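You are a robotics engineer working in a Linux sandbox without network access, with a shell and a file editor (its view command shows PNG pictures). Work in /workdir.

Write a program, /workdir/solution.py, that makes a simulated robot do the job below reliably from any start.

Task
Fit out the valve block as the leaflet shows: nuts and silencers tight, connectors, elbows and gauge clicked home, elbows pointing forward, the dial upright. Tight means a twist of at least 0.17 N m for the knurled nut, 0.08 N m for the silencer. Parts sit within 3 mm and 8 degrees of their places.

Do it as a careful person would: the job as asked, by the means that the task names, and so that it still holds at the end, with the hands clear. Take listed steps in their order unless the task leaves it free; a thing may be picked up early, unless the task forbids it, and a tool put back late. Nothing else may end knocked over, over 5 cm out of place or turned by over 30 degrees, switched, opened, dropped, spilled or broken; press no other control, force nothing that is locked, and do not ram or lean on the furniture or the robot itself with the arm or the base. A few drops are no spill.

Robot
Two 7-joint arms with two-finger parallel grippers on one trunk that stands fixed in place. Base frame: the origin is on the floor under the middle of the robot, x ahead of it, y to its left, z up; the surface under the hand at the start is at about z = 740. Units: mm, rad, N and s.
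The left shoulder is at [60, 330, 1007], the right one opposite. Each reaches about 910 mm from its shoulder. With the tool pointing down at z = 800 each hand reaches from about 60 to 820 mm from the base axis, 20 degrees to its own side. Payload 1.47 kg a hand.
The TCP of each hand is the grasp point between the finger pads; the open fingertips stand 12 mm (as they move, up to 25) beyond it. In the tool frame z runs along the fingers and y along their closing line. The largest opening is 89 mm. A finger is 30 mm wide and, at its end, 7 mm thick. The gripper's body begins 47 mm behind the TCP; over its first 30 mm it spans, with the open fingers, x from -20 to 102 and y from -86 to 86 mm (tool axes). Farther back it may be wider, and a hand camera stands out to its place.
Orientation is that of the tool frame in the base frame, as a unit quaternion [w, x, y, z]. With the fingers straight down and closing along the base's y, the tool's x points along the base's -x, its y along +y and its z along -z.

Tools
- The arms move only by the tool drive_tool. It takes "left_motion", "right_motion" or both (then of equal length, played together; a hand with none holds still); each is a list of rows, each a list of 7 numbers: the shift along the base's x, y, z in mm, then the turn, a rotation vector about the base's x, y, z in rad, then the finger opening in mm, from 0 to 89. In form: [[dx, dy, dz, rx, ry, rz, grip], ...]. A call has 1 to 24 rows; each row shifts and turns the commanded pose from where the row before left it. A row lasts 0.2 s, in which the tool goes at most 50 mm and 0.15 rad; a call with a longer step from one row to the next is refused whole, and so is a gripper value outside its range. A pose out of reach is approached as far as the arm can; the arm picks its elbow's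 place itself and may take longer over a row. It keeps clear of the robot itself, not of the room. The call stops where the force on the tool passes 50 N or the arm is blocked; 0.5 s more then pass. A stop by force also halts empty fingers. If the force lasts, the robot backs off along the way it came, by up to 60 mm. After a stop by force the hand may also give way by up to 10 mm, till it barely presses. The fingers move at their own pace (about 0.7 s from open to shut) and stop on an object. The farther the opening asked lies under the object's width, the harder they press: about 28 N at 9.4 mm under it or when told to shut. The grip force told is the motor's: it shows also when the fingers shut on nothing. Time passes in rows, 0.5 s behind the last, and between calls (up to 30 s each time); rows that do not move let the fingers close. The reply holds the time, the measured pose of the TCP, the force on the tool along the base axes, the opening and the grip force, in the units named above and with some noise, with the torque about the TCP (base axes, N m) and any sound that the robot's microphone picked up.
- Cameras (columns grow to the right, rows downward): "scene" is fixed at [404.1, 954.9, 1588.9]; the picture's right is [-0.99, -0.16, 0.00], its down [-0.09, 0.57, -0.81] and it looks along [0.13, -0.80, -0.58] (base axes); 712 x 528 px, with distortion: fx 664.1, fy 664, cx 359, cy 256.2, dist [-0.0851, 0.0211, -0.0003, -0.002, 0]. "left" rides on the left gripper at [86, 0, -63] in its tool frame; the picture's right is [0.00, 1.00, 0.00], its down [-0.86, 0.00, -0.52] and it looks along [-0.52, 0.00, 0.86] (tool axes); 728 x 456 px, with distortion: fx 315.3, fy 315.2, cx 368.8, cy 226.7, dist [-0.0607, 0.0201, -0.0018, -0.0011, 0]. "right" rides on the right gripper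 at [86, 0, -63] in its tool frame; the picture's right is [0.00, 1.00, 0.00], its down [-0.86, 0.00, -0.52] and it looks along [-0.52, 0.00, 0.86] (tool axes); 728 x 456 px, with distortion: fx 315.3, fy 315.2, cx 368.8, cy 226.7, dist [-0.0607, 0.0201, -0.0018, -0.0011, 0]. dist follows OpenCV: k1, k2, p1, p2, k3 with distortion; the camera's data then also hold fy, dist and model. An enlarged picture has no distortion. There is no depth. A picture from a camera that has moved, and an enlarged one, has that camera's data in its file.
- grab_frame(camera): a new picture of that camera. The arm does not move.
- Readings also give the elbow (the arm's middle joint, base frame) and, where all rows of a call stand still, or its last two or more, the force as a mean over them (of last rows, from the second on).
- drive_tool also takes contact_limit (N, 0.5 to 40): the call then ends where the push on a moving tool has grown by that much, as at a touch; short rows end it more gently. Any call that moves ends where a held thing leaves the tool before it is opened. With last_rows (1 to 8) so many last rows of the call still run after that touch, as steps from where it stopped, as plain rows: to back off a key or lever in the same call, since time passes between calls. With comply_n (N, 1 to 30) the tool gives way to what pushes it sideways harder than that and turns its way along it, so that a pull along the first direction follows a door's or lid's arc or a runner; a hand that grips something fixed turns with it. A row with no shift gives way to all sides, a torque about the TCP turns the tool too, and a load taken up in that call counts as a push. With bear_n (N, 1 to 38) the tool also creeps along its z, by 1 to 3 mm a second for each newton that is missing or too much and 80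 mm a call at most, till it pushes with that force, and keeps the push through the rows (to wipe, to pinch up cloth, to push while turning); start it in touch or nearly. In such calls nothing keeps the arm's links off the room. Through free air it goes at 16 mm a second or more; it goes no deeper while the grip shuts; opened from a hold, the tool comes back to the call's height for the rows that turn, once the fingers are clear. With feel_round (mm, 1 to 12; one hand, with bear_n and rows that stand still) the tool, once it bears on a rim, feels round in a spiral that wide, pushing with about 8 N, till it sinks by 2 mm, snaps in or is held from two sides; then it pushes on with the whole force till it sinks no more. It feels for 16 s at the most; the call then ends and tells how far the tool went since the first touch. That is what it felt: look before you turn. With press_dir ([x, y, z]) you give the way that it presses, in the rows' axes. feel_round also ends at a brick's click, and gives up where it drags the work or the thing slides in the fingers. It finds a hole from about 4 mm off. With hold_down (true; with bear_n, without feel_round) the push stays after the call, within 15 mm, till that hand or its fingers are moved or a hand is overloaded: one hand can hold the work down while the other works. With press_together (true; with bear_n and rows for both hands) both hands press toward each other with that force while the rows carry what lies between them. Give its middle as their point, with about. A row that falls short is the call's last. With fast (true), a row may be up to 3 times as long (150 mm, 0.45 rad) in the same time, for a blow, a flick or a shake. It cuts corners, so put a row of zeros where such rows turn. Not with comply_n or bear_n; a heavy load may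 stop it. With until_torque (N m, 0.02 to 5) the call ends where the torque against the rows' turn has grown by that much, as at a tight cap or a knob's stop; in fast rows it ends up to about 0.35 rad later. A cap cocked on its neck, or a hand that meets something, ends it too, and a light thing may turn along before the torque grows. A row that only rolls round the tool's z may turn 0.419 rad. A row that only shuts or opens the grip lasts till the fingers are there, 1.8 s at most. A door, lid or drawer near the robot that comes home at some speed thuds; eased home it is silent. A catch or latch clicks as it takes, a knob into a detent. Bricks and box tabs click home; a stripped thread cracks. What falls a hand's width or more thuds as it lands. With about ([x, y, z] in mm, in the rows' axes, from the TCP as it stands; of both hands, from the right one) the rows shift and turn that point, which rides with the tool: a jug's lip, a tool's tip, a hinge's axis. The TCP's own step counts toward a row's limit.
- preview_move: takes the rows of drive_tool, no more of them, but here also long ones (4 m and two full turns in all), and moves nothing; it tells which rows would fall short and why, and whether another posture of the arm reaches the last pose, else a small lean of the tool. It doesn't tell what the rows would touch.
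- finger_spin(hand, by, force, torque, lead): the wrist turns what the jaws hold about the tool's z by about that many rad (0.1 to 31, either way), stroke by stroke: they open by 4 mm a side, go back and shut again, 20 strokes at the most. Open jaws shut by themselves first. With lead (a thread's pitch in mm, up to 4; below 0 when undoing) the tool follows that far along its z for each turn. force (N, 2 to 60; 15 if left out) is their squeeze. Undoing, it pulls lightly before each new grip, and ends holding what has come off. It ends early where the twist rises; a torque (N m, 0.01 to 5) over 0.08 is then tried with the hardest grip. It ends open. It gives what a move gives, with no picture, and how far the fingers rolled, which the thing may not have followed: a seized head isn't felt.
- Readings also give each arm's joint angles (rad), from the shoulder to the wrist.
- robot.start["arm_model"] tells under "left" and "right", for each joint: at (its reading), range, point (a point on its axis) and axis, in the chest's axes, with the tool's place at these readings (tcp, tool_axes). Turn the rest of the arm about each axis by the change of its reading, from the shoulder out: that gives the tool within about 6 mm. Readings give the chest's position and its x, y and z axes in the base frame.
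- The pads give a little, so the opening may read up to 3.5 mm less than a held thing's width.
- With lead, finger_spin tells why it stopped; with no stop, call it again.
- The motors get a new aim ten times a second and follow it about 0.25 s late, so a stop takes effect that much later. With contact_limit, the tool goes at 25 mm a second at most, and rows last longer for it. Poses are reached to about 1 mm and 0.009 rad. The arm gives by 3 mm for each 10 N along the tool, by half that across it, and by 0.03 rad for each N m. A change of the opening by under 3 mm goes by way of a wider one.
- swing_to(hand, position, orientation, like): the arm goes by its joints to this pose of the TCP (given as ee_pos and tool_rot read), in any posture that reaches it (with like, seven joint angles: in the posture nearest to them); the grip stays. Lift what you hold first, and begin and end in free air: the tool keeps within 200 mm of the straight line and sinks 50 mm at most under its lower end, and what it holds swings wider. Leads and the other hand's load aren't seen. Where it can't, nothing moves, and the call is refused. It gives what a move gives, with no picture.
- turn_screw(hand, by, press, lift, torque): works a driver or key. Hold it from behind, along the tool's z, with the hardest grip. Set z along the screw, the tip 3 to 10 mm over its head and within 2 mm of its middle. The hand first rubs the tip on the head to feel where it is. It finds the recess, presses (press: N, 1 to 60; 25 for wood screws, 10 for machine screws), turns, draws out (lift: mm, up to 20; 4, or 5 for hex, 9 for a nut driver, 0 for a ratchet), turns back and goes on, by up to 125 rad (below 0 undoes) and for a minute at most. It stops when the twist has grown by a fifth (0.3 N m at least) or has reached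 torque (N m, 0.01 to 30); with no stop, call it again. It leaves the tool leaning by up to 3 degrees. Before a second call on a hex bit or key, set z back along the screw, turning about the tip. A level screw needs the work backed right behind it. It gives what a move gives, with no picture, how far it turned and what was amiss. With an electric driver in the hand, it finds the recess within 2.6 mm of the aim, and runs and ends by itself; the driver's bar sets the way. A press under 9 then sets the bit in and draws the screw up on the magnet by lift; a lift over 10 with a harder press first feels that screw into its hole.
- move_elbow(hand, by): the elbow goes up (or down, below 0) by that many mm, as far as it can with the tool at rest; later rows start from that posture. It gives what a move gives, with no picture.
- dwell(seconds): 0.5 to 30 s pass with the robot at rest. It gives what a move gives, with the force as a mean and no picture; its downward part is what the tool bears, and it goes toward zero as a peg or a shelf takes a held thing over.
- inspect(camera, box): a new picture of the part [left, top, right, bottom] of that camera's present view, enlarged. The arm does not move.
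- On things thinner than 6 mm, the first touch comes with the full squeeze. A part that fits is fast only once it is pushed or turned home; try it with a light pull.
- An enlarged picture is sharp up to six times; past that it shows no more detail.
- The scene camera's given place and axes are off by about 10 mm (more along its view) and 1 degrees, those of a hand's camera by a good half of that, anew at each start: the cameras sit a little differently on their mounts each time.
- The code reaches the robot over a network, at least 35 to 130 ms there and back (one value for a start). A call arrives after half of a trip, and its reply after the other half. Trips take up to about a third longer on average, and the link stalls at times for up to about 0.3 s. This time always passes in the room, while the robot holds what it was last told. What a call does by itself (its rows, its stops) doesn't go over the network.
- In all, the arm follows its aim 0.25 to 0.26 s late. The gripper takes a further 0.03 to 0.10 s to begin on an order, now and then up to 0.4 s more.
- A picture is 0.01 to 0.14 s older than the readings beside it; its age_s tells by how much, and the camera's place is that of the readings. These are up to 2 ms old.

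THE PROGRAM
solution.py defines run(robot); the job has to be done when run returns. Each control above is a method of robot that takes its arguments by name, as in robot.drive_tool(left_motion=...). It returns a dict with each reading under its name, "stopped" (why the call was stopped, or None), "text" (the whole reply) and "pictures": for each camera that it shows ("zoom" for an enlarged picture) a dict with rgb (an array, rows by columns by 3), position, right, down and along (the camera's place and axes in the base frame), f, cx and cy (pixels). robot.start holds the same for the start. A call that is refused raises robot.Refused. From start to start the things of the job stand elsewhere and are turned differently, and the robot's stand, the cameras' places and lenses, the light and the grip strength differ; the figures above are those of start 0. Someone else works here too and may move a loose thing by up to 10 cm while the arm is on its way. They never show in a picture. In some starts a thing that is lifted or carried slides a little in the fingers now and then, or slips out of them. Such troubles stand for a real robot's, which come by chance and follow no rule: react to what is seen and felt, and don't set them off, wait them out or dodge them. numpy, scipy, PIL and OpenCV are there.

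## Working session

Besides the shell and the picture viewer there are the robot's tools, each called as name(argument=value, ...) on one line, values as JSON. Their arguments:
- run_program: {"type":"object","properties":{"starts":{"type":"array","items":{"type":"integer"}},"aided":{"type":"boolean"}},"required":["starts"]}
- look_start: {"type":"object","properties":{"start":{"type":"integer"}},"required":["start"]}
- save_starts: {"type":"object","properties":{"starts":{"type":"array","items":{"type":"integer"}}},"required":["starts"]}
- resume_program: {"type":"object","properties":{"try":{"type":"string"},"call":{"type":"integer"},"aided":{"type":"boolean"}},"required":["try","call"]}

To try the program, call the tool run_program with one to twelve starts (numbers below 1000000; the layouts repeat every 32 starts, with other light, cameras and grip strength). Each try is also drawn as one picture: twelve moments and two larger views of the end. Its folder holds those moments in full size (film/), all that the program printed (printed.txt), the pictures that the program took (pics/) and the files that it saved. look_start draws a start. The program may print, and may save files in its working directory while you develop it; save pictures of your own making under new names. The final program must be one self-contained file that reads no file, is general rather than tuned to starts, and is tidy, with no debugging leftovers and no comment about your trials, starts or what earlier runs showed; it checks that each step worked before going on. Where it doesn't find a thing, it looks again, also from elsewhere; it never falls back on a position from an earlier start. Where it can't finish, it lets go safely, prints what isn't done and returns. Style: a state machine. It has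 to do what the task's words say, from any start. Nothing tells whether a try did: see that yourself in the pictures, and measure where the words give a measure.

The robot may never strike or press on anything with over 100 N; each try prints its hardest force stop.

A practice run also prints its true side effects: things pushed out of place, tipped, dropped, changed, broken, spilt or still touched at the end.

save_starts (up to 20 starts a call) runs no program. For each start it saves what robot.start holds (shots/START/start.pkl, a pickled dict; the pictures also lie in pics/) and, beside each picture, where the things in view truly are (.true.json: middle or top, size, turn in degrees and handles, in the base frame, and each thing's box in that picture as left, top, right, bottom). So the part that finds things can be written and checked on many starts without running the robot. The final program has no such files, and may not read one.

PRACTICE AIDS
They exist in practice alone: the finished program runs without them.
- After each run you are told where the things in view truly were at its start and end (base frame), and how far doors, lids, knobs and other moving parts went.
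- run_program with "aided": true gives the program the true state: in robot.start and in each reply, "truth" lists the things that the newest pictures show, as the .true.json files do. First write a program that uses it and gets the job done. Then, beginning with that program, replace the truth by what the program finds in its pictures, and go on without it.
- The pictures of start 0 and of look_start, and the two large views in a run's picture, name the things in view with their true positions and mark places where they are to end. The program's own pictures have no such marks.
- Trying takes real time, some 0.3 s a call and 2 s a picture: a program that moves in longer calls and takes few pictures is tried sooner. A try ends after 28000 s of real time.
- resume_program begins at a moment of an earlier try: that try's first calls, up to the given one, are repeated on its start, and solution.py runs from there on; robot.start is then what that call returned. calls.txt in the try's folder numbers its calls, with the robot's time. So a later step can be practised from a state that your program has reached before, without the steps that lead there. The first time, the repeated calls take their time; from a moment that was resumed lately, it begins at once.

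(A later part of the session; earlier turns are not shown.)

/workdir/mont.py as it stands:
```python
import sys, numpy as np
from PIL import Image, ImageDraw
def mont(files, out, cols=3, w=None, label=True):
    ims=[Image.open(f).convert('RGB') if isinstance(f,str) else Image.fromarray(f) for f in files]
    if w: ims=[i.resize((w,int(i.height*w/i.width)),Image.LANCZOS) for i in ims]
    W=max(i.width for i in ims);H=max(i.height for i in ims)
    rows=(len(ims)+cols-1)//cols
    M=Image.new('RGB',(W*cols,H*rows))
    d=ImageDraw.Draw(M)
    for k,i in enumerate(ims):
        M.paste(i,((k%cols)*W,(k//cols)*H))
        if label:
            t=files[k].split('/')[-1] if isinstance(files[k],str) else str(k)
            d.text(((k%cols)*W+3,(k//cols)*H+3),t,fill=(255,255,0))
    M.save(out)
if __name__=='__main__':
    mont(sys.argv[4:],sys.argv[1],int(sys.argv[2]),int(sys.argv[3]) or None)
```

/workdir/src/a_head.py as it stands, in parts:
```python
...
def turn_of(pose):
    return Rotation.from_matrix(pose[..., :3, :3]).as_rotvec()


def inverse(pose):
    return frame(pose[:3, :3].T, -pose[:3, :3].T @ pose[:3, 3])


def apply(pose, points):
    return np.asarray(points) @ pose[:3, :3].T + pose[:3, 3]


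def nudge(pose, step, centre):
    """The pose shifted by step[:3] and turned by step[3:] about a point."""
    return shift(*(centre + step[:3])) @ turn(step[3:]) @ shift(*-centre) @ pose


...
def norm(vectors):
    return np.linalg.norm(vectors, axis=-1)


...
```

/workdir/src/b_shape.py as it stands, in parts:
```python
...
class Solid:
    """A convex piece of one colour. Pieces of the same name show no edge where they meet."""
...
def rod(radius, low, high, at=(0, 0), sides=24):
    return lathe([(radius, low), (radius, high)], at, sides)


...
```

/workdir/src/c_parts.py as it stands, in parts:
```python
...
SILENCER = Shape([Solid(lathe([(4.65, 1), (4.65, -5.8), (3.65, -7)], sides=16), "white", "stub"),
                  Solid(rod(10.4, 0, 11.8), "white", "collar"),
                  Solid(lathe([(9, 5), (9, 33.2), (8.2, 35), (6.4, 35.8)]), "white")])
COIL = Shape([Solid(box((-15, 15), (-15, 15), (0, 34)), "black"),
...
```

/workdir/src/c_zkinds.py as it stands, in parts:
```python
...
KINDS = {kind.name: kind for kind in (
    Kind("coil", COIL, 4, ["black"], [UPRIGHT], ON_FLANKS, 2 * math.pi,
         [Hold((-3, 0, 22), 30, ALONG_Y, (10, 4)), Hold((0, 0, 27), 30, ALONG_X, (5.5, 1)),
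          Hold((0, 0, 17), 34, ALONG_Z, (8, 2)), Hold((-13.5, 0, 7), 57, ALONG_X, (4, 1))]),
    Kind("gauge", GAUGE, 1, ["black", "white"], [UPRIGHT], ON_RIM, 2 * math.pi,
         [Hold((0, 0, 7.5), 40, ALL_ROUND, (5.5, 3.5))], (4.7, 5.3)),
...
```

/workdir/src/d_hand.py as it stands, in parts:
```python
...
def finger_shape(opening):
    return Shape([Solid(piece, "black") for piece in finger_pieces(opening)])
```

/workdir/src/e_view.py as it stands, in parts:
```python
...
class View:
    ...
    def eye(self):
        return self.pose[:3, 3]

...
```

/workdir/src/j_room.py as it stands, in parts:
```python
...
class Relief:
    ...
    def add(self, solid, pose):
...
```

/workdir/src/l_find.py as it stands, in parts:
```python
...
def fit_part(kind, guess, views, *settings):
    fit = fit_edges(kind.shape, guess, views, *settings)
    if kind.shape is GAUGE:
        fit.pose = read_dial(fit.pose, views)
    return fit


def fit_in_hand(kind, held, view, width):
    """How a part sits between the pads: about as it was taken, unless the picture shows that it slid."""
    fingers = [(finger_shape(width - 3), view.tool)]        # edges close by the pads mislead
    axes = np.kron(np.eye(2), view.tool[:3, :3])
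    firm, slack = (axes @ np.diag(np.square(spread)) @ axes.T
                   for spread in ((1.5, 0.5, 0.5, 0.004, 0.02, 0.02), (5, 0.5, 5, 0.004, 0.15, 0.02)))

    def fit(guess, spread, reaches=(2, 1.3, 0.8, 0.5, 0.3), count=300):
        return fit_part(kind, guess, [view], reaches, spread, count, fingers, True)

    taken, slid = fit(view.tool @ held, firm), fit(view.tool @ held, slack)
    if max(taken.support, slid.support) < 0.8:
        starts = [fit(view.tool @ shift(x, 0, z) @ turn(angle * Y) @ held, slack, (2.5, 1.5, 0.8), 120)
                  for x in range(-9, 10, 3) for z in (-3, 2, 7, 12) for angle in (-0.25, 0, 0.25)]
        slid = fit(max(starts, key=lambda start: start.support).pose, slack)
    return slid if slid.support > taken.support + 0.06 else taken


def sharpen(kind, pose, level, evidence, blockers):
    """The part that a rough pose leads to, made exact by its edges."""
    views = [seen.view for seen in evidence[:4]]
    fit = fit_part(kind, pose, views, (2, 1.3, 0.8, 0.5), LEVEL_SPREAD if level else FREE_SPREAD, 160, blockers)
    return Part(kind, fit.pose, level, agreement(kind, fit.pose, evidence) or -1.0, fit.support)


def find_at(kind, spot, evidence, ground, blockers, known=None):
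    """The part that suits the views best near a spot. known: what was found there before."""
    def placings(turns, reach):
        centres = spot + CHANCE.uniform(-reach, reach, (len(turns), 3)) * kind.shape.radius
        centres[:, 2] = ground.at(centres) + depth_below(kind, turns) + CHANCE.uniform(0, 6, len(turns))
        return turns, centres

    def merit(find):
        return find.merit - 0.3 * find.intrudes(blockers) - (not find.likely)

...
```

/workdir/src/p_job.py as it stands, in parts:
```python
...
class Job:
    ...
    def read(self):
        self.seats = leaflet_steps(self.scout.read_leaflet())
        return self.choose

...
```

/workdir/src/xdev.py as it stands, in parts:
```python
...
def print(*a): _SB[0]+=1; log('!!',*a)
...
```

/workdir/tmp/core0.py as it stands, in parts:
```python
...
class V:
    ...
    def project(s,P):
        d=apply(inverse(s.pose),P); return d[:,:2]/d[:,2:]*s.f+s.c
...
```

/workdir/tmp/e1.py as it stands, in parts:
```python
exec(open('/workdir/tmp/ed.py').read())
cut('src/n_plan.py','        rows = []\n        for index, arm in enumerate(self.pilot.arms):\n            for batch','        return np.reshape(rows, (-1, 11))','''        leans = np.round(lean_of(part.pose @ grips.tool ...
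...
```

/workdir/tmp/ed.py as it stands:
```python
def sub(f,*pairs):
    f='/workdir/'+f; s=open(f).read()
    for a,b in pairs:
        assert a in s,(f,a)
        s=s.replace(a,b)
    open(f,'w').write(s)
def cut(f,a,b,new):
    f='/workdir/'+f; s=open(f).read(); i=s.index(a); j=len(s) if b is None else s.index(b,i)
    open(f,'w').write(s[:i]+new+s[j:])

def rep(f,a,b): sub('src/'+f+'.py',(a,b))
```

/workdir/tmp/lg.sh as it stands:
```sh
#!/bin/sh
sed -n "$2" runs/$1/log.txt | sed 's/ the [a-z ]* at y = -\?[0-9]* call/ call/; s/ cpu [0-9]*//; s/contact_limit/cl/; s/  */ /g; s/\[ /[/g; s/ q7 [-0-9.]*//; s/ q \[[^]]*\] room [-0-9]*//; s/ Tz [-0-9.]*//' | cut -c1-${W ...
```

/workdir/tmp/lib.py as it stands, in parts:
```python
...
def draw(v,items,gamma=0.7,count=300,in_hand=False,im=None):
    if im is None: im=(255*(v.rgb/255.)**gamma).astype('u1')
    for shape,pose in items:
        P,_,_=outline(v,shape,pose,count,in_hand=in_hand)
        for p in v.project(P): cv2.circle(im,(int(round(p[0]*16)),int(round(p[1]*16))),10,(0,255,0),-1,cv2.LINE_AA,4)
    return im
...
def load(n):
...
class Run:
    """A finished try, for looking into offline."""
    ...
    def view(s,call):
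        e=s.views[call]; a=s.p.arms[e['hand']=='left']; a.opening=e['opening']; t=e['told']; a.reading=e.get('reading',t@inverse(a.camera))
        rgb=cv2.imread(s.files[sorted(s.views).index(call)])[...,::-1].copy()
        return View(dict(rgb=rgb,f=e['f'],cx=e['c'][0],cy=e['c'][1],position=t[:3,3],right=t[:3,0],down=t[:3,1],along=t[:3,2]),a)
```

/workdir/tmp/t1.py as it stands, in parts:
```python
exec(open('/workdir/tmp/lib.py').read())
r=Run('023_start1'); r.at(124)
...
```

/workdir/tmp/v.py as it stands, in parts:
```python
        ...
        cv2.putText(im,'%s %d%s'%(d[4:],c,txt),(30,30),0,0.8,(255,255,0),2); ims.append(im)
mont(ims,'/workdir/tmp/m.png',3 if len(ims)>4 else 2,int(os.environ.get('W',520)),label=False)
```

```bash
cd /workdir; W=170 tmp/lg.sh 024_start1 '100,235p' | grep -v "swing . t.* w [0-9.]* $" | cut -c1-150
```

```text
# carry call 76
 77 drive r {'cl': 15} t132 [-136.5 14.1 28.2] rel [-11.96 -105.93 16.92] F [0.1 -0.4 -0.6] w 18.20 
 78 drive r t138 [-148.3 135.1 37.9] rel [-3.92 -19.05 17.43] F [0. 0.3 -0.7] w 18.20 
 79 drive r t139 [-156. 155.8 42.3] rel [-0.41 0.11 22.84] F [-0.3 -0.5 -0.3] w 18.20 
# aim call 80
 pic 81 r eye [-181. 257. 26.] at [-150. 135. 8.]
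 fit silencer hand 0.95 0.31 [0.56 -0.2 0.04] [0.01 0.5 -0.3 ]
 fit silencer hand 0.97 0.39 [0.76 -0.19 -0.06] [0.01 3.58 -0.24]
 fit fixture 1 0.85 0.66 [-0.46 -0.41 0.25] [0.01 0.04 -0.04]
# lower call 81
 83 drive r {'cl': 4} t144 [-156.3 154.9 20.3] rel [-0.61 -0.35 0.42] F [-0.3 -0.6 0.1] w 18.20 STOP row 7: 
# release call 83
 84 drive r t145 [-156.1 155.7 20.7] F [0.1 1.3 -0.1] w 29.90 
 85 drive r {'cl': 15} t146 [-154.8 155.2 54.1] F [0.2 -0.3 -0.2] w 29.90 
# choose call 86
# examine call 86
 87 drive r t149 [-154.6 154.8 82.8] F [0.4 0.1 0. ] w 88.80 
 pic 89 r eye [-135. 224. 160.] at [-151. 134. 6.]
 pic 91 r eye [-61. 118. 160.] at [-151. 134. 6.]
 fit silencer 2 0.92 0.58 [0.2 0.43 -0.24] [0.01 0.03 -1.05]
 fit silencer 2 0.92 0.58 [-0.31 0.2 0.25] [-0.01 0.02 -1.25]
 fit silencer 2 0.92 0.58 [-0.06 -0.01 -0.02] [0.05 0.46 -0.55]
 fit silencer 2 0.94 0.58 [-0.04 -0.04 0.14] [-0.34 0.4 -0.42]
 part [-150.92 134.77 5.64] tilt 0 True 0.46 0.92 move right fit 18 (6.0, 6.0) lean [0. 0.] tool [0. 0. 39.] goal [28. 130. 0.]
# approach call 91
 92 drive r t156 [-144.4 132.9 97.3] F [0.1 -0.1 0.2] w 29.50 
 pic 95 r eye [-78. 177. 120.] at [-151. 135. 6.]
 fit silencer 1 0.95 0.58 [-0.08 0. -0.09] [0.01 0.01 0.38]
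# grasp call 96
 97 drive r {'cl': 5} t161 [-151.9 133.1 29.1] F [0.5 0.2 -0.5] w 29.50 
 98 drive r t162 [-151.6 133.2 29.3] F [0.2 -1.4 0.1] w 17.40 
# carry call 98
 99 drive r {'cl': 15} t164 [-150.1 134.8 42.7] rel [-177.11 5.48 3.59] F [1. -0.4 0. ] w 17.40 
 100 drive r t169 [26. 129.2 61.8] rel [-0.94 -0.16 22.69] F [0.2 0.6 -0.3] w 17.40 
# aim call 101
 pic 102 r eye [101. 170. 124.] at [28. 130. 18.]
 fit silencer hand 0.74 0.20 [0.59 0.06 -0.14] [-0.01 0.53 0.01]
 fit silencer hand 0.79 0.20 [1.22 0.3 -0.61] [-0.01 2.65 0.01]
 fit silencer hand 0.88 0.17 [0.57 0.03 -0.74] [0.01 -0.31 0.1 ]
 fit fixture 1 0.99 0.25 [-0.2 -0.47 -0.07] [0.01 0. 0.01]
# lower call 102
 103 drive r {'cl': 10} t172 [23.9 127.9 54.5] rel [-0.3 0.26 11.89] F [-0.1 -0.2 0.3] w 17.40 
 107 drive r {'cl': 4} t176 [24.5 127.1 45.8] rel [0.2 -0.56 3.18] F [0.8 -0.7 1.1] w 17.40 STOP row 6: 
# screw call 107
 108 drive r {'bear_n': 5} t180 [32. 133. 45.6] rel [2.86 -0.26 3.05] F [2.1 -0.9 5.3] w 17.40 
# tighten call 108
 109 drive r t182 [31.8 133. 45.7] F [-0.3 -0.6 -0.5] w 30.40 
 110 drive r {'cl': 10} t183 [25.1 129.4 37.8] F [-0.6 0.2 -0.5] w 30.40 
 113 finge r {'by': 12, 'torque': 0.13} t191 [27.9 129.9 41. ] F [0.6 0.7 -0.1] w 0.10 STOP the jaws are shut, and hold nothing | fingers rolled: 0.0 
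!! the silencer at y = 130: the part does not get tight
# recover call 113
 114 drive r {'cl': 15} t192 [27.6 128.2 70.9] F [0.1 0.1 -0.1] w 0.10 
# choose call 115
# examine call 115
 116 drive r t195 [27.5 128.2 75.8] F [0.2 -0.6 0.2] w 88.80 
 pic 118 r eye [46. 220. 172.] at [31. 129. 18.]
 pic 120 r eye [121. 114. 173.] at [31. 129. 18.]
 fit silencer 1 0.96 0.64 [0.16 -0.26 -0.06] [0. 0.01 -1. ]
!! the silencer at y = 130: the part is not where it was
# search call 120
 pic 122 r eye [30. 127. 309.] at [31. 129. -30.]
 fit silencer 1 0.79 0.49 [0.16 0.41 -0.89] [-0.46 0.74 -0.9 ]
 pic 124 r eye [-200. -127. 309.] at [-200. -125. -30.]
 pic 126 r eye [-38. -139. 310.] at [-38. -137. -30.]
 pic 128 r eye [138. -81. 309.] at [138. -80. -30.]
 pic 130 r eye [144. -256. 309.] at [145. -253. -30.]
 pic 132 r eye [9. -281. 309.] at [10. -279. -30.]
 pic 134 r eye [-128. -322. 269.] at [-127. -320. -30.]
 pic 137 l eye [-191. 120. 257.] at [-192. 118. -30.]
 pic 139 l eye [-62. 73. 257.] at [-62. 72. -30.]
 pic 141 l eye [141. 136. 297.] at [143. 137. -30.]
 pic 143 l eye [123. 302. 297.] at [123. 302. -30.]
 pic 145 l eye [-16. 322. 297.] at [-14. 323. -30.]
 pic 147 l eye [-148. 324. 257.] at [-147. 324. -30.]
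 fit silencer 2 0.95 0.59 [0.49 0.63 0.47] [-0. 0.01 -1.23]
# choose call 147
# examine call 147
 pic 149 l eye [129. 211. 124.] at [50. 180. -20.]
 pic 151 l eye [81. 101. 124.] at [50. 180. -20.]
 fit silencer 2 0.82 0.63 [0.06 0.46 -0.15] [0. 0.02 1.49]
 part [49.94 180.93 -19.8 ] tilt 90 True 0.94 0.82 move right drag 0 (0, 0) lean [0. 0.] tool [30.02 17.33 15.33] goal [64.99 165.1 -19.8 ]
# approach call 151
 152 drive r t245 [-249. -220.8 313.4] F [0.3 -0.1 0. ] w 0.30 
 pic 156 r eye [-34. 182. 86.] at [50. 181. -20.]
 fit silencer 1 0.97 0.32 [0.18 -0.65 0.03] [0. 0. -0.48]
# drag call 160
 161 drive r {'cl': 2} t258 [50.8 180.8 16. ] F [0. -0.2 0.7] w 0.30 STOP row 5: 
 162 drive r {'bear_n': 4} t260 [81.2 163.2 7.8] F [-0.5 -0.3 -0.4] w 0.30 
 163 drive r {'cl': 15} t262 [80.7 162.1 21.6] F [-0.5 -0.5 -0.2] w 0.30 
# choose call 164
# examine call 164
 165 drive r t265 [80.8 162.1 74.8] F [0.3 0.4 0.1] w 88.80 
 pic 167 r eye [10. 222. 134.] at [80. 163. -20.]
```

```bash
cd /workdir; cat > tmp/ih.py <<'E'
# ih.py run:call ... -> first and last in-hand fit, cropped
exec(open('/workdir/tmp/lib.py').read())
ims=[]
for a in sys.argv[1:]:
    d,c=a.split(':'); r=Run(d); c=int(c); v=r.view(c)
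    fs=[f for f in r.fits if f['calls'][0]==c and f['in_hand']]; k=KINDS[fs[0]['name']]
    u,w=v.project(apply(fs[0]['pose'],k.shape.centre)).astype(int)
    for f in (None,fs[0],fs[-1]):
        im=draw(v,[(k.shape,f['pose'])] if f else [],in_hand=True,gamma=0.6,count=110)
        im=np.ascontiguousarray(im[max(w-130,0):w+130,max(u-110,0):u+110])
        if f: cv2.putText(im,'%.2f'%f['support'],(5,20),0,0.6,(255,255,0),2); print(a,f['support'],(apply(f['pose'],k.shape.centre)-apply(fs[0]['guess'],k.shape.centre))@v.tool[:3,:3],np.degrees(turn_of(f['pose']@inverse(fs[0]['guess']))@v.tool[:3,:3]))
        ims.append(cv2.resize(im,(220,260)))
mont(ims,'/workdir/tmp/m.png',6,250,label=False)
E
python3 tmp/ih.py 024_start1:102 024_start21:95 023_start15:63 018_start4:64
```

```text
024_start1:102 0.7350342 [ 0.59  0.06 -0.14] [-0.01  0.53  0.01]
024_start1:102 0.8833751 [-7.66  0.07  3.17] [  0.07 -21.1    0.28]
024_start21:95 0.7369493 [0.15 0.01 0.03] [ 0.01 -0.07  0.  ]
024_start21:95 0.8456364 [-4.53  0.06 -2.33] [ -0.09 -26.8   -0.51]
023_start15:63 0.84430677 [-0.14  0.04  0.24] [ 0.02 -0.57  0.02]
023_start15:63 0.93245673 [ 6.25  0.21 -6.22] [  0.05 -11.6    0.5 ]Traceback (most recent call last):
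  File "/workdir/tmp/ih.py", line 5, in <module>
    d,c=a.split(':'); r=Run(d); c=int(c); v=r.view(c)
                                            ~~~~~~^^^
  File "<string>", line 64, in view
IndexError: list index out of range
```

View /workdir/tmp/m.png

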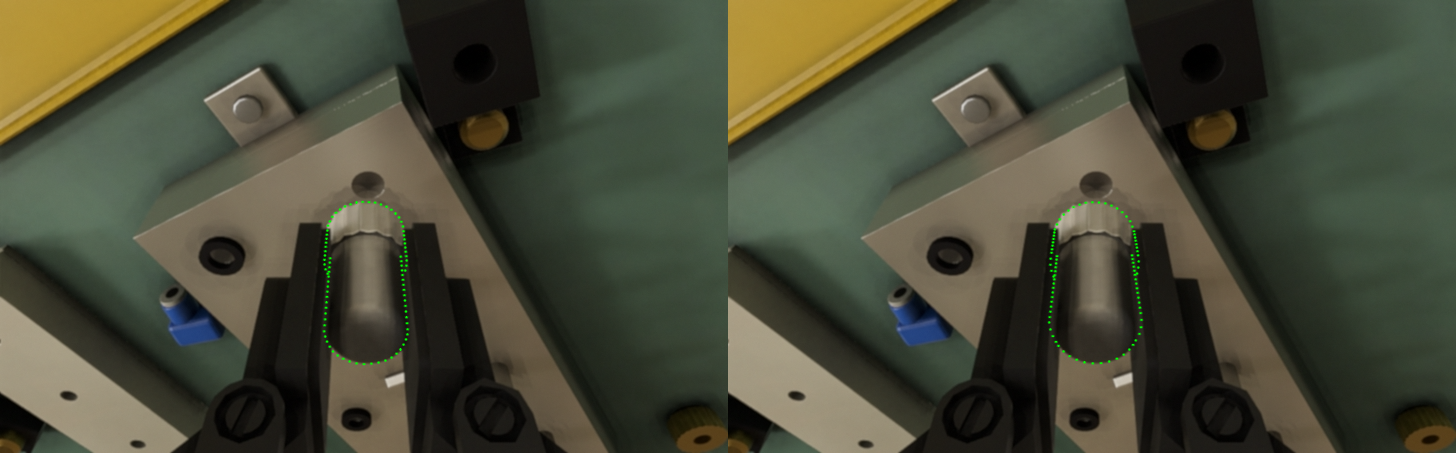

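```bash
cd /workdir; python3 tmp/ih.py 024_start1:102 024_start21:95 023_start1:978 023_start13:791 021_start1:737 021_start9:814 021_start1:330 021_start9:171
```

```text
024_start1:102 0.7350342 [ 0.59  0.06 -0.14] [-0.01  0.53  0.01]
024_start1:102 0.8833751 [-7.66  0.07  3.17] [  0.07 -21.1    0.28]
024_start21:95 0.7369493 [0.15 0.01 0.03] [ 0.01 -0.07  0.  ]
024_start21:95 0.8456364 [-4.53  0.06 -2.33] [ -0.09 -26.8   -0.51]
023_start1:978 0.7378458 [ 2.09 -0.25  0.35] [-0.05 -0.07 -1.07]
023_start1:978 0.9448692 [-1.62 -0.18  5.24] [-0.05  2.43 -0.42]
023_start13:791 0.65756005 [1.53 0.2  0.18] [ 0.03 -0.13 -0.5 ]
023_start13:791 0.94750655 [0.32 0.15 3.66] [ 0.04  4.93 -0.24]
021_start1:737 0.5655898 [-1.19 -0.08  0.18] [-0.04 -0.36  0.56]
021_start1:737 0.84795415 [0.02 0.38 4.87] [-0.01  1.4  -0.65]
021_start9:814 0.60366166 [ 1.65 -0.39  0.15] [-0.04 -0.12 -0.33]
021_start9:814 0.91230375 [-1.6  -0.31  4.69] [-0.03  4.07 -0.59]
021_start1:330 0.9468786 [2.23 0.14 0.93] [0.   0.62 0.01]
021_start1:330 0.968096 [-0.58  0.02  3.68] [-0.   -1.02  0.1 ]
021_start9:171 0.7622721 [0.37 0.22 0.42] [ 0.02 -0.12 -0.08]
021_start9:171 0.8440587 [-0.48  0.1   1.94] [-0.    1.39 -0.01]
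```

View /workdir/tmp/m.png

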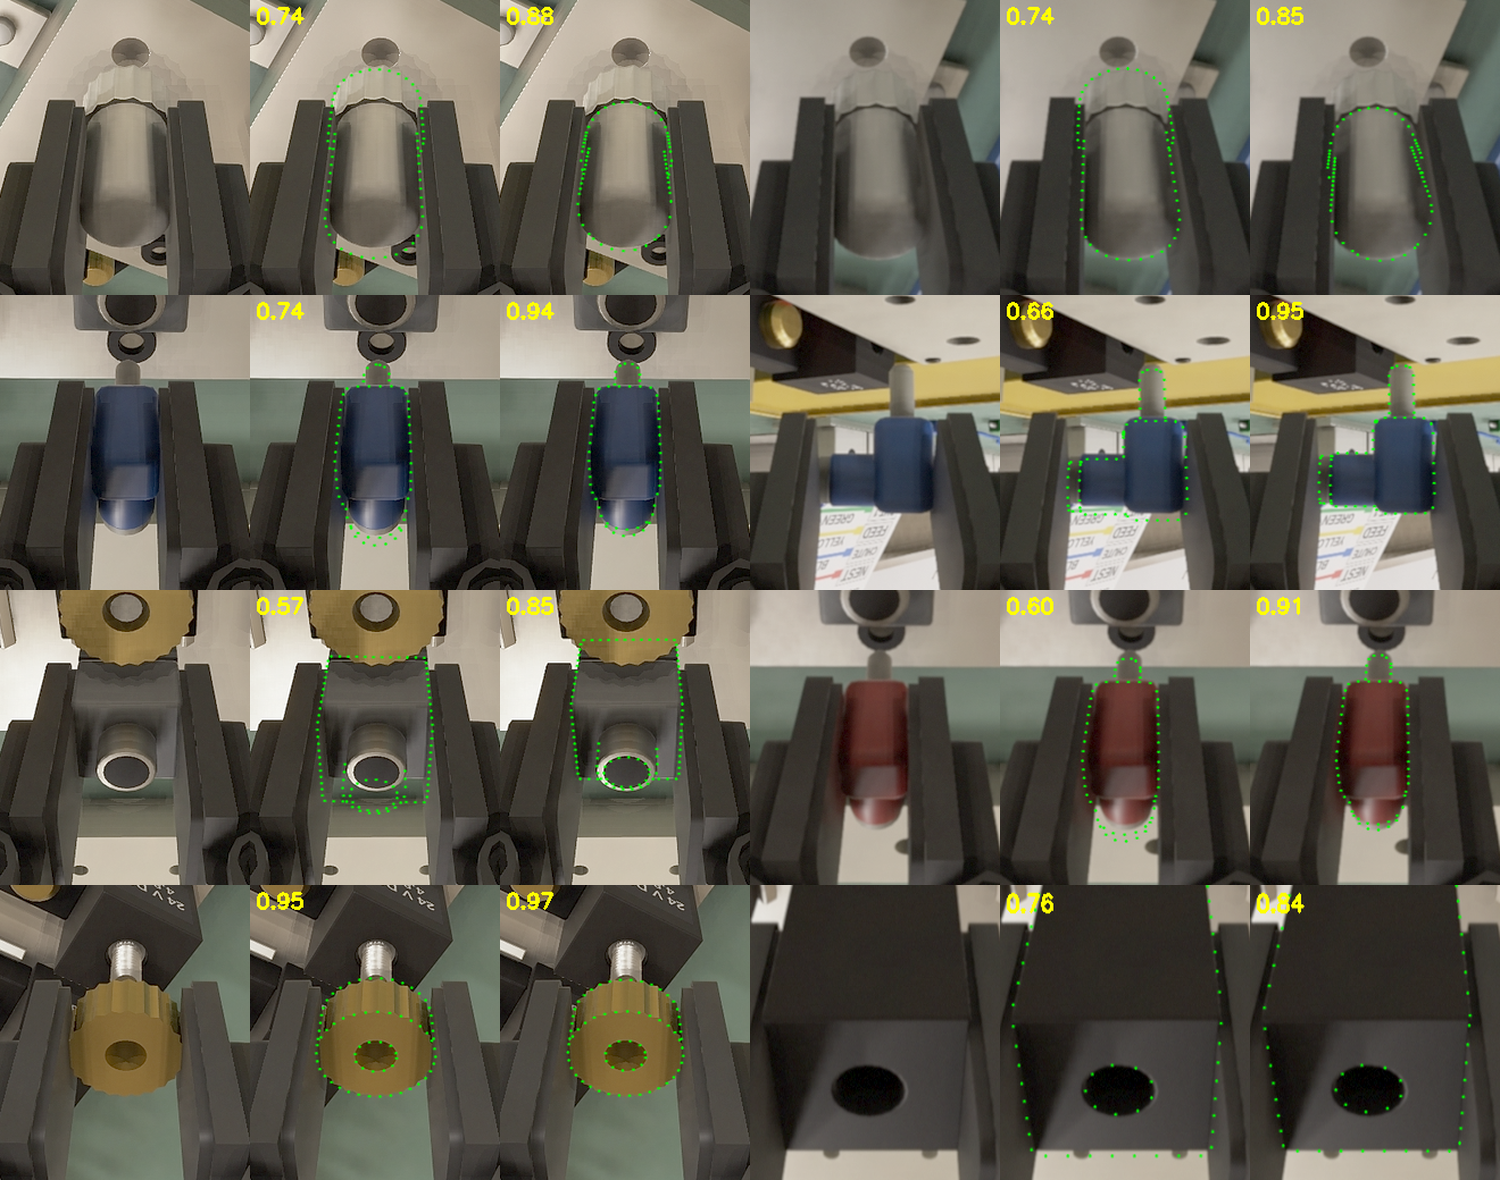

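```bash
cd /workdir; python3 - <<'E'
exec(open('/workdir/tmp/ed.py').read())
cut('src/l_find.py','def fit_in_hand(','def sharpen(','''def fit_in_hand(kind, held, view, width):
    """How a part sits between the pads: as it was taken, unless the picture shows that it slid."""
    fingers = [(finger_shape(width - 3), view.tool)]        # edges close by the pads mislead
    taken, axes = view.tool @ held, view.tool[:3, :3]
    centre = apply(taken, kind.shape.centre)
    lean = round(math.atan2(axes[2, 0], -axes[2, 2]), 1)
    downs = np.array([(math.sin(angle), 0, math.cos(angle)) for angle in {0.0, lean, -lean}])

    def fit(step, spread, reaches=(2, 1.3, 0.8, 0.5, 0.3), count=300):
        guess = nudge(taken, np.r_[axes @ step[:3], axes @ step[3:]], centre)
        root = np.kron(np.eye(2), axes) * spread
        return fit_part(kind, guess, [view], reaches, root @ root.T, count, fingers, True)

    def step_of(found):
        return np.r_[(apply(found.pose, kind.shape.centre) - centre) @ axes, turn_of(found.pose @ inverse(taken)) @ axes]

    def merit(found):
        """Its support, less what speaks against any other slide than a short one downward."""
        step = step_of(found)
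        along, across = downs @ step[:3], np.cross(downs, step[:3])[:, 1]
        sliding = np.minimum(0.028 * along ** 2, np.where(along > 0, 0.04 + 0.005 * along, 1))
        return found.support - min((sliding + 0.02 * across ** 2).min() + 2 * step[4] ** 2, 0.25)

    fits = [fit(np.zeros(6), (1.5, 0.5, 0.5, 0.004, 0.02, 0.02))]
    loose = (1, 0.5, 1.5, 0.004, 0.06, 0.02)
    fits += [fit(np.r_[length * down, 0, 0, 0], loose) for down in downs for length in (2.5, 5, 8, 11)]
    if max(map(merit, fits)) < 0.65:
        rough = [fit(np.array([x, 0, z, 0, tilt, 0]), 3 * np.array(loose), (2.5, 1.5, 0.8), 120)
                 for x in range(-9, 10, 3) for z in (-3, 2, 7, 12) for tilt in (-0.25, 0, 0.25)]
        fits.append(fit(step_of(max(rough, key=merit)), loose))
    return max(fits, key=merit)


''')
rep('l_find','''tilt, 0]), 3 * np.array(loose), (2.5''','''tilt, 0]), (5, 0.5, 5, 0.004, 0.15, 0.02), (2.5''')
rep('c_parts','''                  Solid(rod(10.4, 0, 11.8), "white", "collar"),
''','''                  Solid(rod(10.4, 0, 11.7), "white", "collar"),
                  Solid(rod(10.4, 11.7, 11.8), "white", "rim"),
''')
E
cat > tmp/inhand.py <<'E'
exec(open('/workdir/tmp/lib.py').read())
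rows=[]
for d in sys.argv[2:]:
    r=Run(d)
    if len(r.files)<len(r.views): continue
    seen=set()
    for f in r.fits:
        c=f['calls'][0]
        if not f['in_hand'] or c in seen: continue
        seen.add(c); v=r.view(c); k=KINDS[f['name']]; held=inverse(v.tool)@f['guess']
        g=fit_in_hand(k,held,v,f['width']); R=v.tool[:3,:3]
        rows.append((d,c,k.name,np.array([g.support,*((apply(g.pose,k.shape.centre)-apply(f['guess'],k.shape.centre))@R),np.degrees(turn_of(g.pose@inverse(f['guess']))@R)[1],np.degrees(math.acos(-R[2,2]))]),g.pose))
pickle.dump(rows,open('/workdir/tmp/inhand_%s.pkl'%sys.argv[1],'wb'))
E
rm tmp/inhand_*.pkl
cat > tmp/inhand2.py <<'E'
exec(open('/workdir/tmp/lib.py').read())
rows=sum((pickle.load(open(f,'rb')) for f in sorted(glob.glob('/workdir/tmp/inhand_*.pkl'))),[])
for k in sorted({r[2] for r in rows}):
    A=np.array([r[3] for r in rows if r[2]==k]); print(k,len(A),'sup',np.percentile(A[:,0],[0,5,50]),'median',np.median(A[:,1:5],0),'sd',A[:,1:5].std(0))
ims=[]; R={}
for d,c,k,a,pose in rows:
    if norm(a[1:4])>2 or abs(a[4])>4 or a[0]<0.72:
        print(d[1:],c,k,a.round(1),round(a[0],2)); r=R.get(d) or R.setdefault(d,Run(d)); v=r.view(c); k=KINDS[k]; u,w=v.project(apply(pose,k.shape.centre)).astype(int)
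        im=draw(v,[(k.shape,pose)],in_hand=True,gamma=0.6,count=100); im=np.ascontiguousarray(im[max(w-130,0):w+130,max(u-110,0):u+110]); cv2.putText(im,'%s %d'%(d[1:].replace('start',''),c),(5,20),0,0.6,(255,255,0),2); ims.append(cv2.resize(im,(220,260)))
mont(ims,'/workdir/tmp/m.png',7,210,label=False)
E
time (python3 tmp/inhand.py a $(cd runs; ls -d 023_* 024_start1*) & python3 tmp/inhand.py b $(cd runs; ls -d 021_* 024_start2*); wait); python3 tmp/inhand2.py
```

```text
blue elbow 62 sup [0.81 0.88 0.98] median [-0.22  0.12  0.19  0.3 ] sd [0.47 0.27 0.73 0.89]
coil 75 sup [0.75 0.87 0.91] median [-0.49  0.1   0.01 -0.68] sd [0.39 0.21 0.61 0.58]
connector 63 sup [0.79 0.82 0.9 ] median [-0.18  0.15 -0.09  0.38] sd [0.44 0.23 1.13 0.79]
gauge 21 sup [0.72 0.95 0.98] median [0.06 0.18 0.04 0.1 ] sd [0.41 0.19 0.78 0.48]
nut 68 sup [0.91 0.93 0.97] median [-0.19  0.07  0.13 -0.03] sd [0.45 0.25 0.49 0.19]
red elbow 62 sup [0.66 0.9  0.98] median [-0.3   0.08  0.21  0.42] sd [0.42 0.26 0.76 0.87]
silencer 42 sup [0.82 0.91 0.98] median [-0.53  0.11  0.23 -0.33] sd [0.41 0.17 0.9  0.51]
23_start1 978 blue elbow [ 1.  -0.2 -0.1  4.1  4.9  0.2] 0.99
23_start12 352 nut [ 1.  -2.   0.4 -0.2 -0.1  0.2] 0.96
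23_start13 601 nut [ 0.9 -0.4 -0.3  2.8 -0.   0.1] 0.94
23_start13 791 blue elbow [ 1.   0.3  0.2  3.5  1.6 45. ] 0.97
23_start13 880 red elbow [ 0.7 -0.4 -0.3  0.1 -0.1  0.1] 0.66
24_start1 102 silencer [ 0.9 -0.6  0.2  2.7 -0.5  0.3] 0.95
24_start1 1395 coil [ 0.9 -0.1 -0.6  2.3  2.3  0.1] 0.9
24_start13 100 silencer [ 0.9 -0.7 -0.2  4.9 -0.4  0.1] 0.93
24_start18 97 silencer [ 1.  -0.6  0.3  2.3  0.2  0.1] 1.0
24_start18 414 connector [ 0.9 -0.3  0.8  2.9 -1.1  0.2] 0.91
24_start18 458 connector [0.8 0.3 0.2 4.9 1.1 0.1] 0.84
24_start19 150 coil [ 0.9 -0.8  0.3  2.4  1.2  0.2] 0.86
24_start19 172 coil [ 0.7 -1.   0.3  3.   1.8  0.2] 0.75
21_start1 330 nut [ 1.  -0.   0.1  3.1 -0.6  0.2] 0.96
21_start1 737 connector [0.8 0.3 0.3 4.6 1.1 0.1] 0.84
21_start1 782 connector [ 0.9  0.5  0.3  3.  -0.1  0.1] 0.9
21_start8 634 blue elbow [ 1.  -0.4  0.5  2.9  4.   0.1] 0.97
21_start9 485 connector [ 0.8 -0.   0.2  2.8  1.4  0.3] 0.8
21_start9 736 red elbow [ 0.7  0.1 -0.2  5.2 -1.3 45.2] 0.74
21_start9 814 red elbow [ 0.9 -0.1 -0.1  3.5  5.9  0.1] 0.92
24_start20 472 connector [ 0.9 -0.3 -0.   2.5  0.2  0.1] 0.85
24_start20 793 gauge [ 0.7 -0.3  0.2  3.4  0.2  0. ] 0.72
real	0m36.930s
user	1m3.001s
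sys	0m0.546s
```

View /workdir/tmp/m.png

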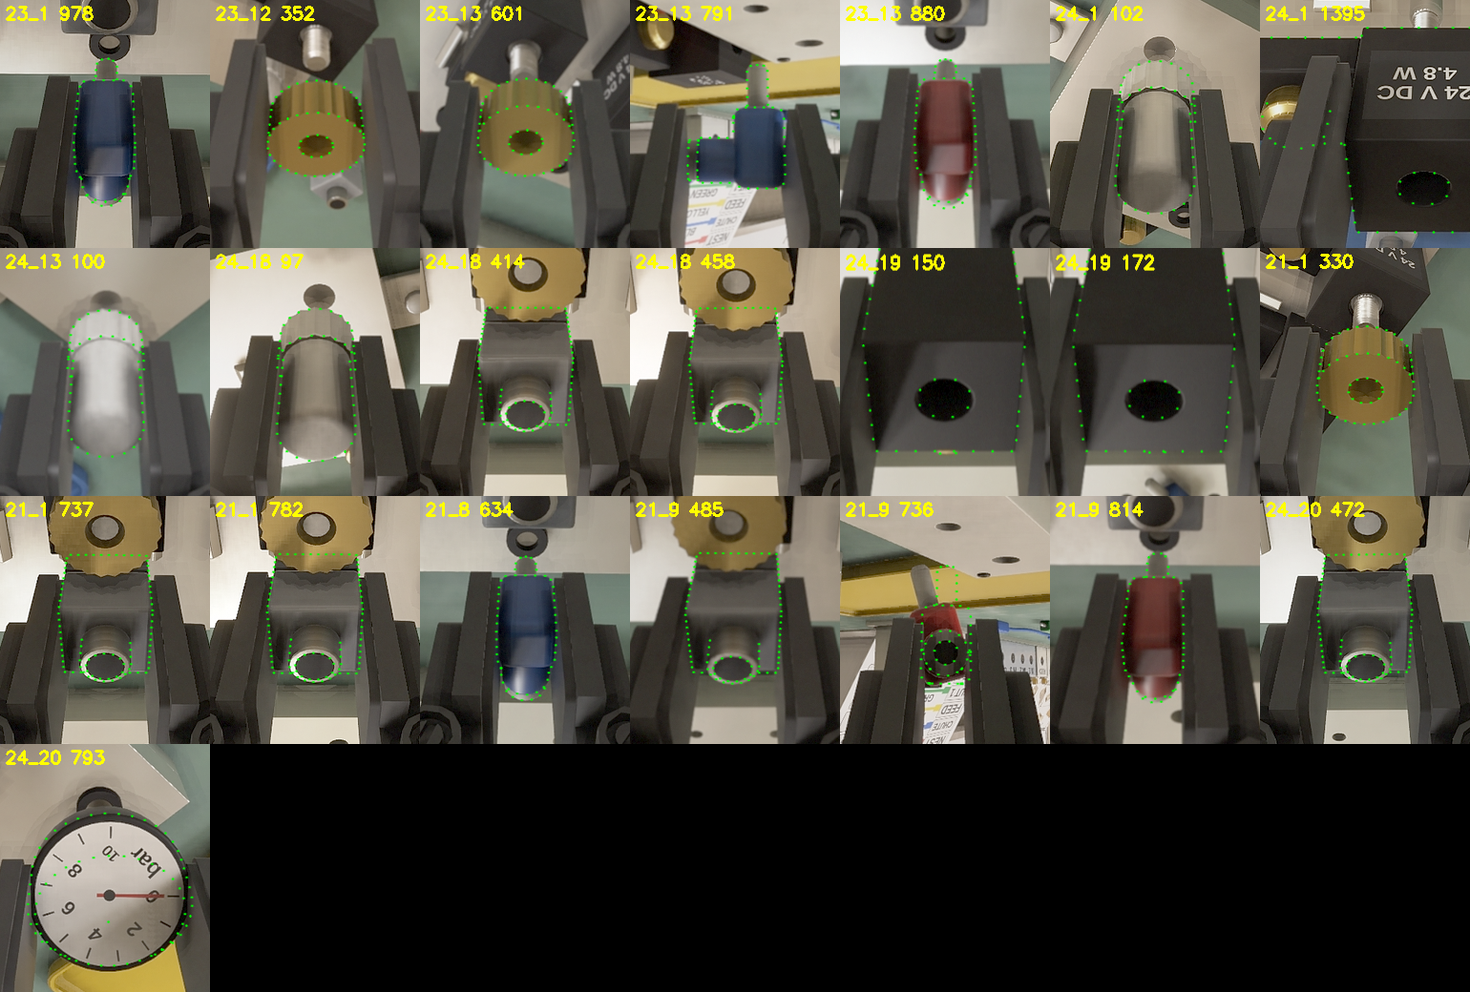

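```bash
cd /workdir && ls && wc -l src/*.py && ls runs | tail -30 && cat tmp/lib.py
```

```text
__pycache__
build.sh
data
log.txt
mont.py
pics
runs
shots
solution.py
src
start0
tmp
    98 src/a_head.py
    84 src/b_shape.py
    70 src/c_models.py
    34 src/c_parts.py
   120 src/c_zkinds.py
    63 src/d_hand.py
    70 src/e_view.py
   159 src/f_colour.py
   136 src/g_edges.py
    38 src/h_calib.py
    62 src/h_layout.py
    75 src/i_chain.py
    65 src/j_room.py
   122 src/k_arm.py
   238 src/l_find.py
   110 src/l_world.py
   231 src/m_pilot.py
   275 src/n_plan.py
   127 src/o_scout.py
   349 src/p_job.py
    62 src/xdev.py
  2588 total
019_start0
019_start1
019_start11
019_start12
019_start13
019_start3
019_start8
019_start9
020_start0
021_start1
021_start11
021_start12
021_start3
021_start8
021_start9
022_start12
023_start1
023_start12
023_start13
023_start14
023_start15
023_start3
024_start1
024_start13
024_start16
024_start17
024_start18
024_start19
024_start20
024_start21
import os; os.environ['OMP_NUM_THREADS']='1'
import glob,pickle,sys,time,json
for _f in sorted(glob.glob('/workdir/src/[a-w]_*.py')): exec(compile(open(_f).read(),_f,'exec'))
sys.path.insert(0,'/workdir')
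from mont import mont
np.set_printoptions(suppress=True,precision=2,linewidth=170)
if 'colour_drop' not in globals():
    def colour_drop(view,profile,colours): return 1.0
def undist(c):
    if 'dist' not in c: return c
    K=np.array([[c['f'],0,c['cx']],[0,c['fy'],c['cy']],[0,0,1]]); K2=K.copy(); K2[1,1]=c['f']
    return {**c,'rgb':cv2.undistort(c['rgb'],K,np.array(c['dist']),None,K2)}
def draw(v,items,gamma=0.7,count=300,in_hand=False,im=None):
    if im is None: im=(255*(v.rgb/255.)**gamma).astype('u1')
    for shape,pose in items:
        P,_,_=outline(v,shape,pose,count,in_hand=in_hand)
        for p in v.project(P): cv2.circle(im,(int(round(p[0]*16)),int(round(p[1]*16))),10,(0,255,0),-1,cv2.LINE_AA,4)
    return im
class NoRobot:
    def __init__(s,n): s.start=pickle.load(open(f'/workdir/shots/{n}/start.pkl','rb'))
def load(n):
    F,M,rec=pickle.load(open(f'/workdir/data/{n}.pkl','rb')); rob=NoRobot(n)
    arms={h:Arm(rob,h) for h in M}
    for h,a in arms.items(): a.set_stand(inverse(F),M[h]); a.opening=89
    vs=[View({**r['pic'],'rgb':cv2.imdecode(r['pic']['rgb'],1)},arms[r['hand']]) for r in rec]
    for v in vs: v.reading=v.told@inverse(v.arm.camera); v.settle()
    for a in arms.values(): a.tint=camera_tint([v for v in vs if v.arm is a])
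    for v in vs: v.settle()
    return F,vs,[r['tag'] for r in rec]
def save_world(w,f): pickle.dump((w.leaflet,w.trays,[(p.kind.name,p.pose,p.level) for p in w.parts]),open(f,'wb'))
def load_world(n):
    w=World(); w.leaflet,w.trays,ps=pickle.load(open(f'/workdir/tmp/found{n}.pkl','rb')); w.parts=[Part(KINDS[a],p,l) for a,p,l in ps]
    w.ground=Relief([(FIXTURE,HERE)]+[(TRAYS[c],p) for c,p in w.trays.items()],(0,60),500,2.0); w.bare=Relief(w.furnishings()[1:],(0,50),600,1.5); return w
def truth(n):
    T={}
    for c in ('scene','left','right'):
        for t in json.load(open(f'/workdir/shots/{n}/pics/000_{c}.true.json'))['things']: T[(t['name'],tuple(t['centre']))]=t
    return list(T.values())
def mosaic(vs,z=-30,xs=np.arange(-300,380,1.),ys=np.arange(-450,560,1.)):
    G=level_grid(xs[::-1],ys[::-1],z); best=np.full(G.shape[:2],-1.); out=np.zeros(G.shape,'u1')
    for v in vs:
        w=unit(v.eye-G)[...,2]*(v.sample(v.clear,G)>0)-0.01; m=w>best; best[m]=w[m]; out[m]=v.sample(v.rgb,G)[m]
    return out
class Run:
    """A finished try, for looking into offline."""
    def __init__(s,d):
        s.d=d if os.path.isdir(d) else '/workdir/runs/'+d; s.n=int(d.split('start')[1]); s.__dict__.update(pickle.load(open(s.d+'/ev.pkl','rb')))
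        s.views={e['call']:e for e in s.ev if e['what']=='view'}; s.fits=[e for e in s.ev if e['what']=='fit']
        s.files=sorted(glob.glob(s.d+'/pics/*_zoom.png'),key=lambda f:int(os.path.basename(f).split('_')[0]))
        s.w=World(); s.w.leaflet,s.w.trays=s.leaflet,s.trays
        rob=NoRobot(0)
        if hasattr(s,'start'): rob.start={**s.start,'pictures':rob.start['pictures']}
        s.p=Pilot(rob,s.w)
        for a,m,t,d in zip(s.p.arms,s.mounts,s.tints,getattr(s,'drifts',[(0,0,0)]*2)): a.set_stand(s.base,m,d); a.tint=t
        s.w.ground=Relief([(FIXTURE,HERE)]+[(TRAYS[c],p) for c,p in s.trays.items()],(0,60),500,2.0); s.w.bare=Relief(s.w.furnishings()[1:],(0,50),600,1.5)
        s.pl=Planner(s.w,s.p); s.seats=leaflet_steps(['blue','red','blue','red'])
    def at(s,call):
        e=s.views[min(c for c in s.views if c>=call)]; s.w.parts=[Part(KINDS[a],p,l,seat=f or None) for a,p,l,f in e['parts']]; s.w.overview_key=None
        for q in s.seats: q.part=next((p for p in s.w.parts if p.seat and p.kind is q.kind and norm((p.pose-q.pose)[:3,3])<5),None)
        return next((q for q in s.seats if str(q)==e['seat']),None)
    def near(s,pt): return min(s.w.parts,key=lambda p:norm((p.heart-np.r_[pt[:2],0])[:2]))
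    def view(s,call):
        e=s.views[call]; a=s.p.arms[e['hand']=='left']; a.opening=e['opening']; t=e['told']; a.reading=e.get('reading',t@inverse(a.camera))
        rgb=cv2.imread(s.files[sorted(s.views).index(call)])[...,::-1].copy()
        return View(dict(rgb=rgb,f=e['f'],cx=e['c'][0],cy=e['c'][1],position=t[:3,3],right=t[:3,0],down=t[:3,1],along=t[:3,2]),a)
```

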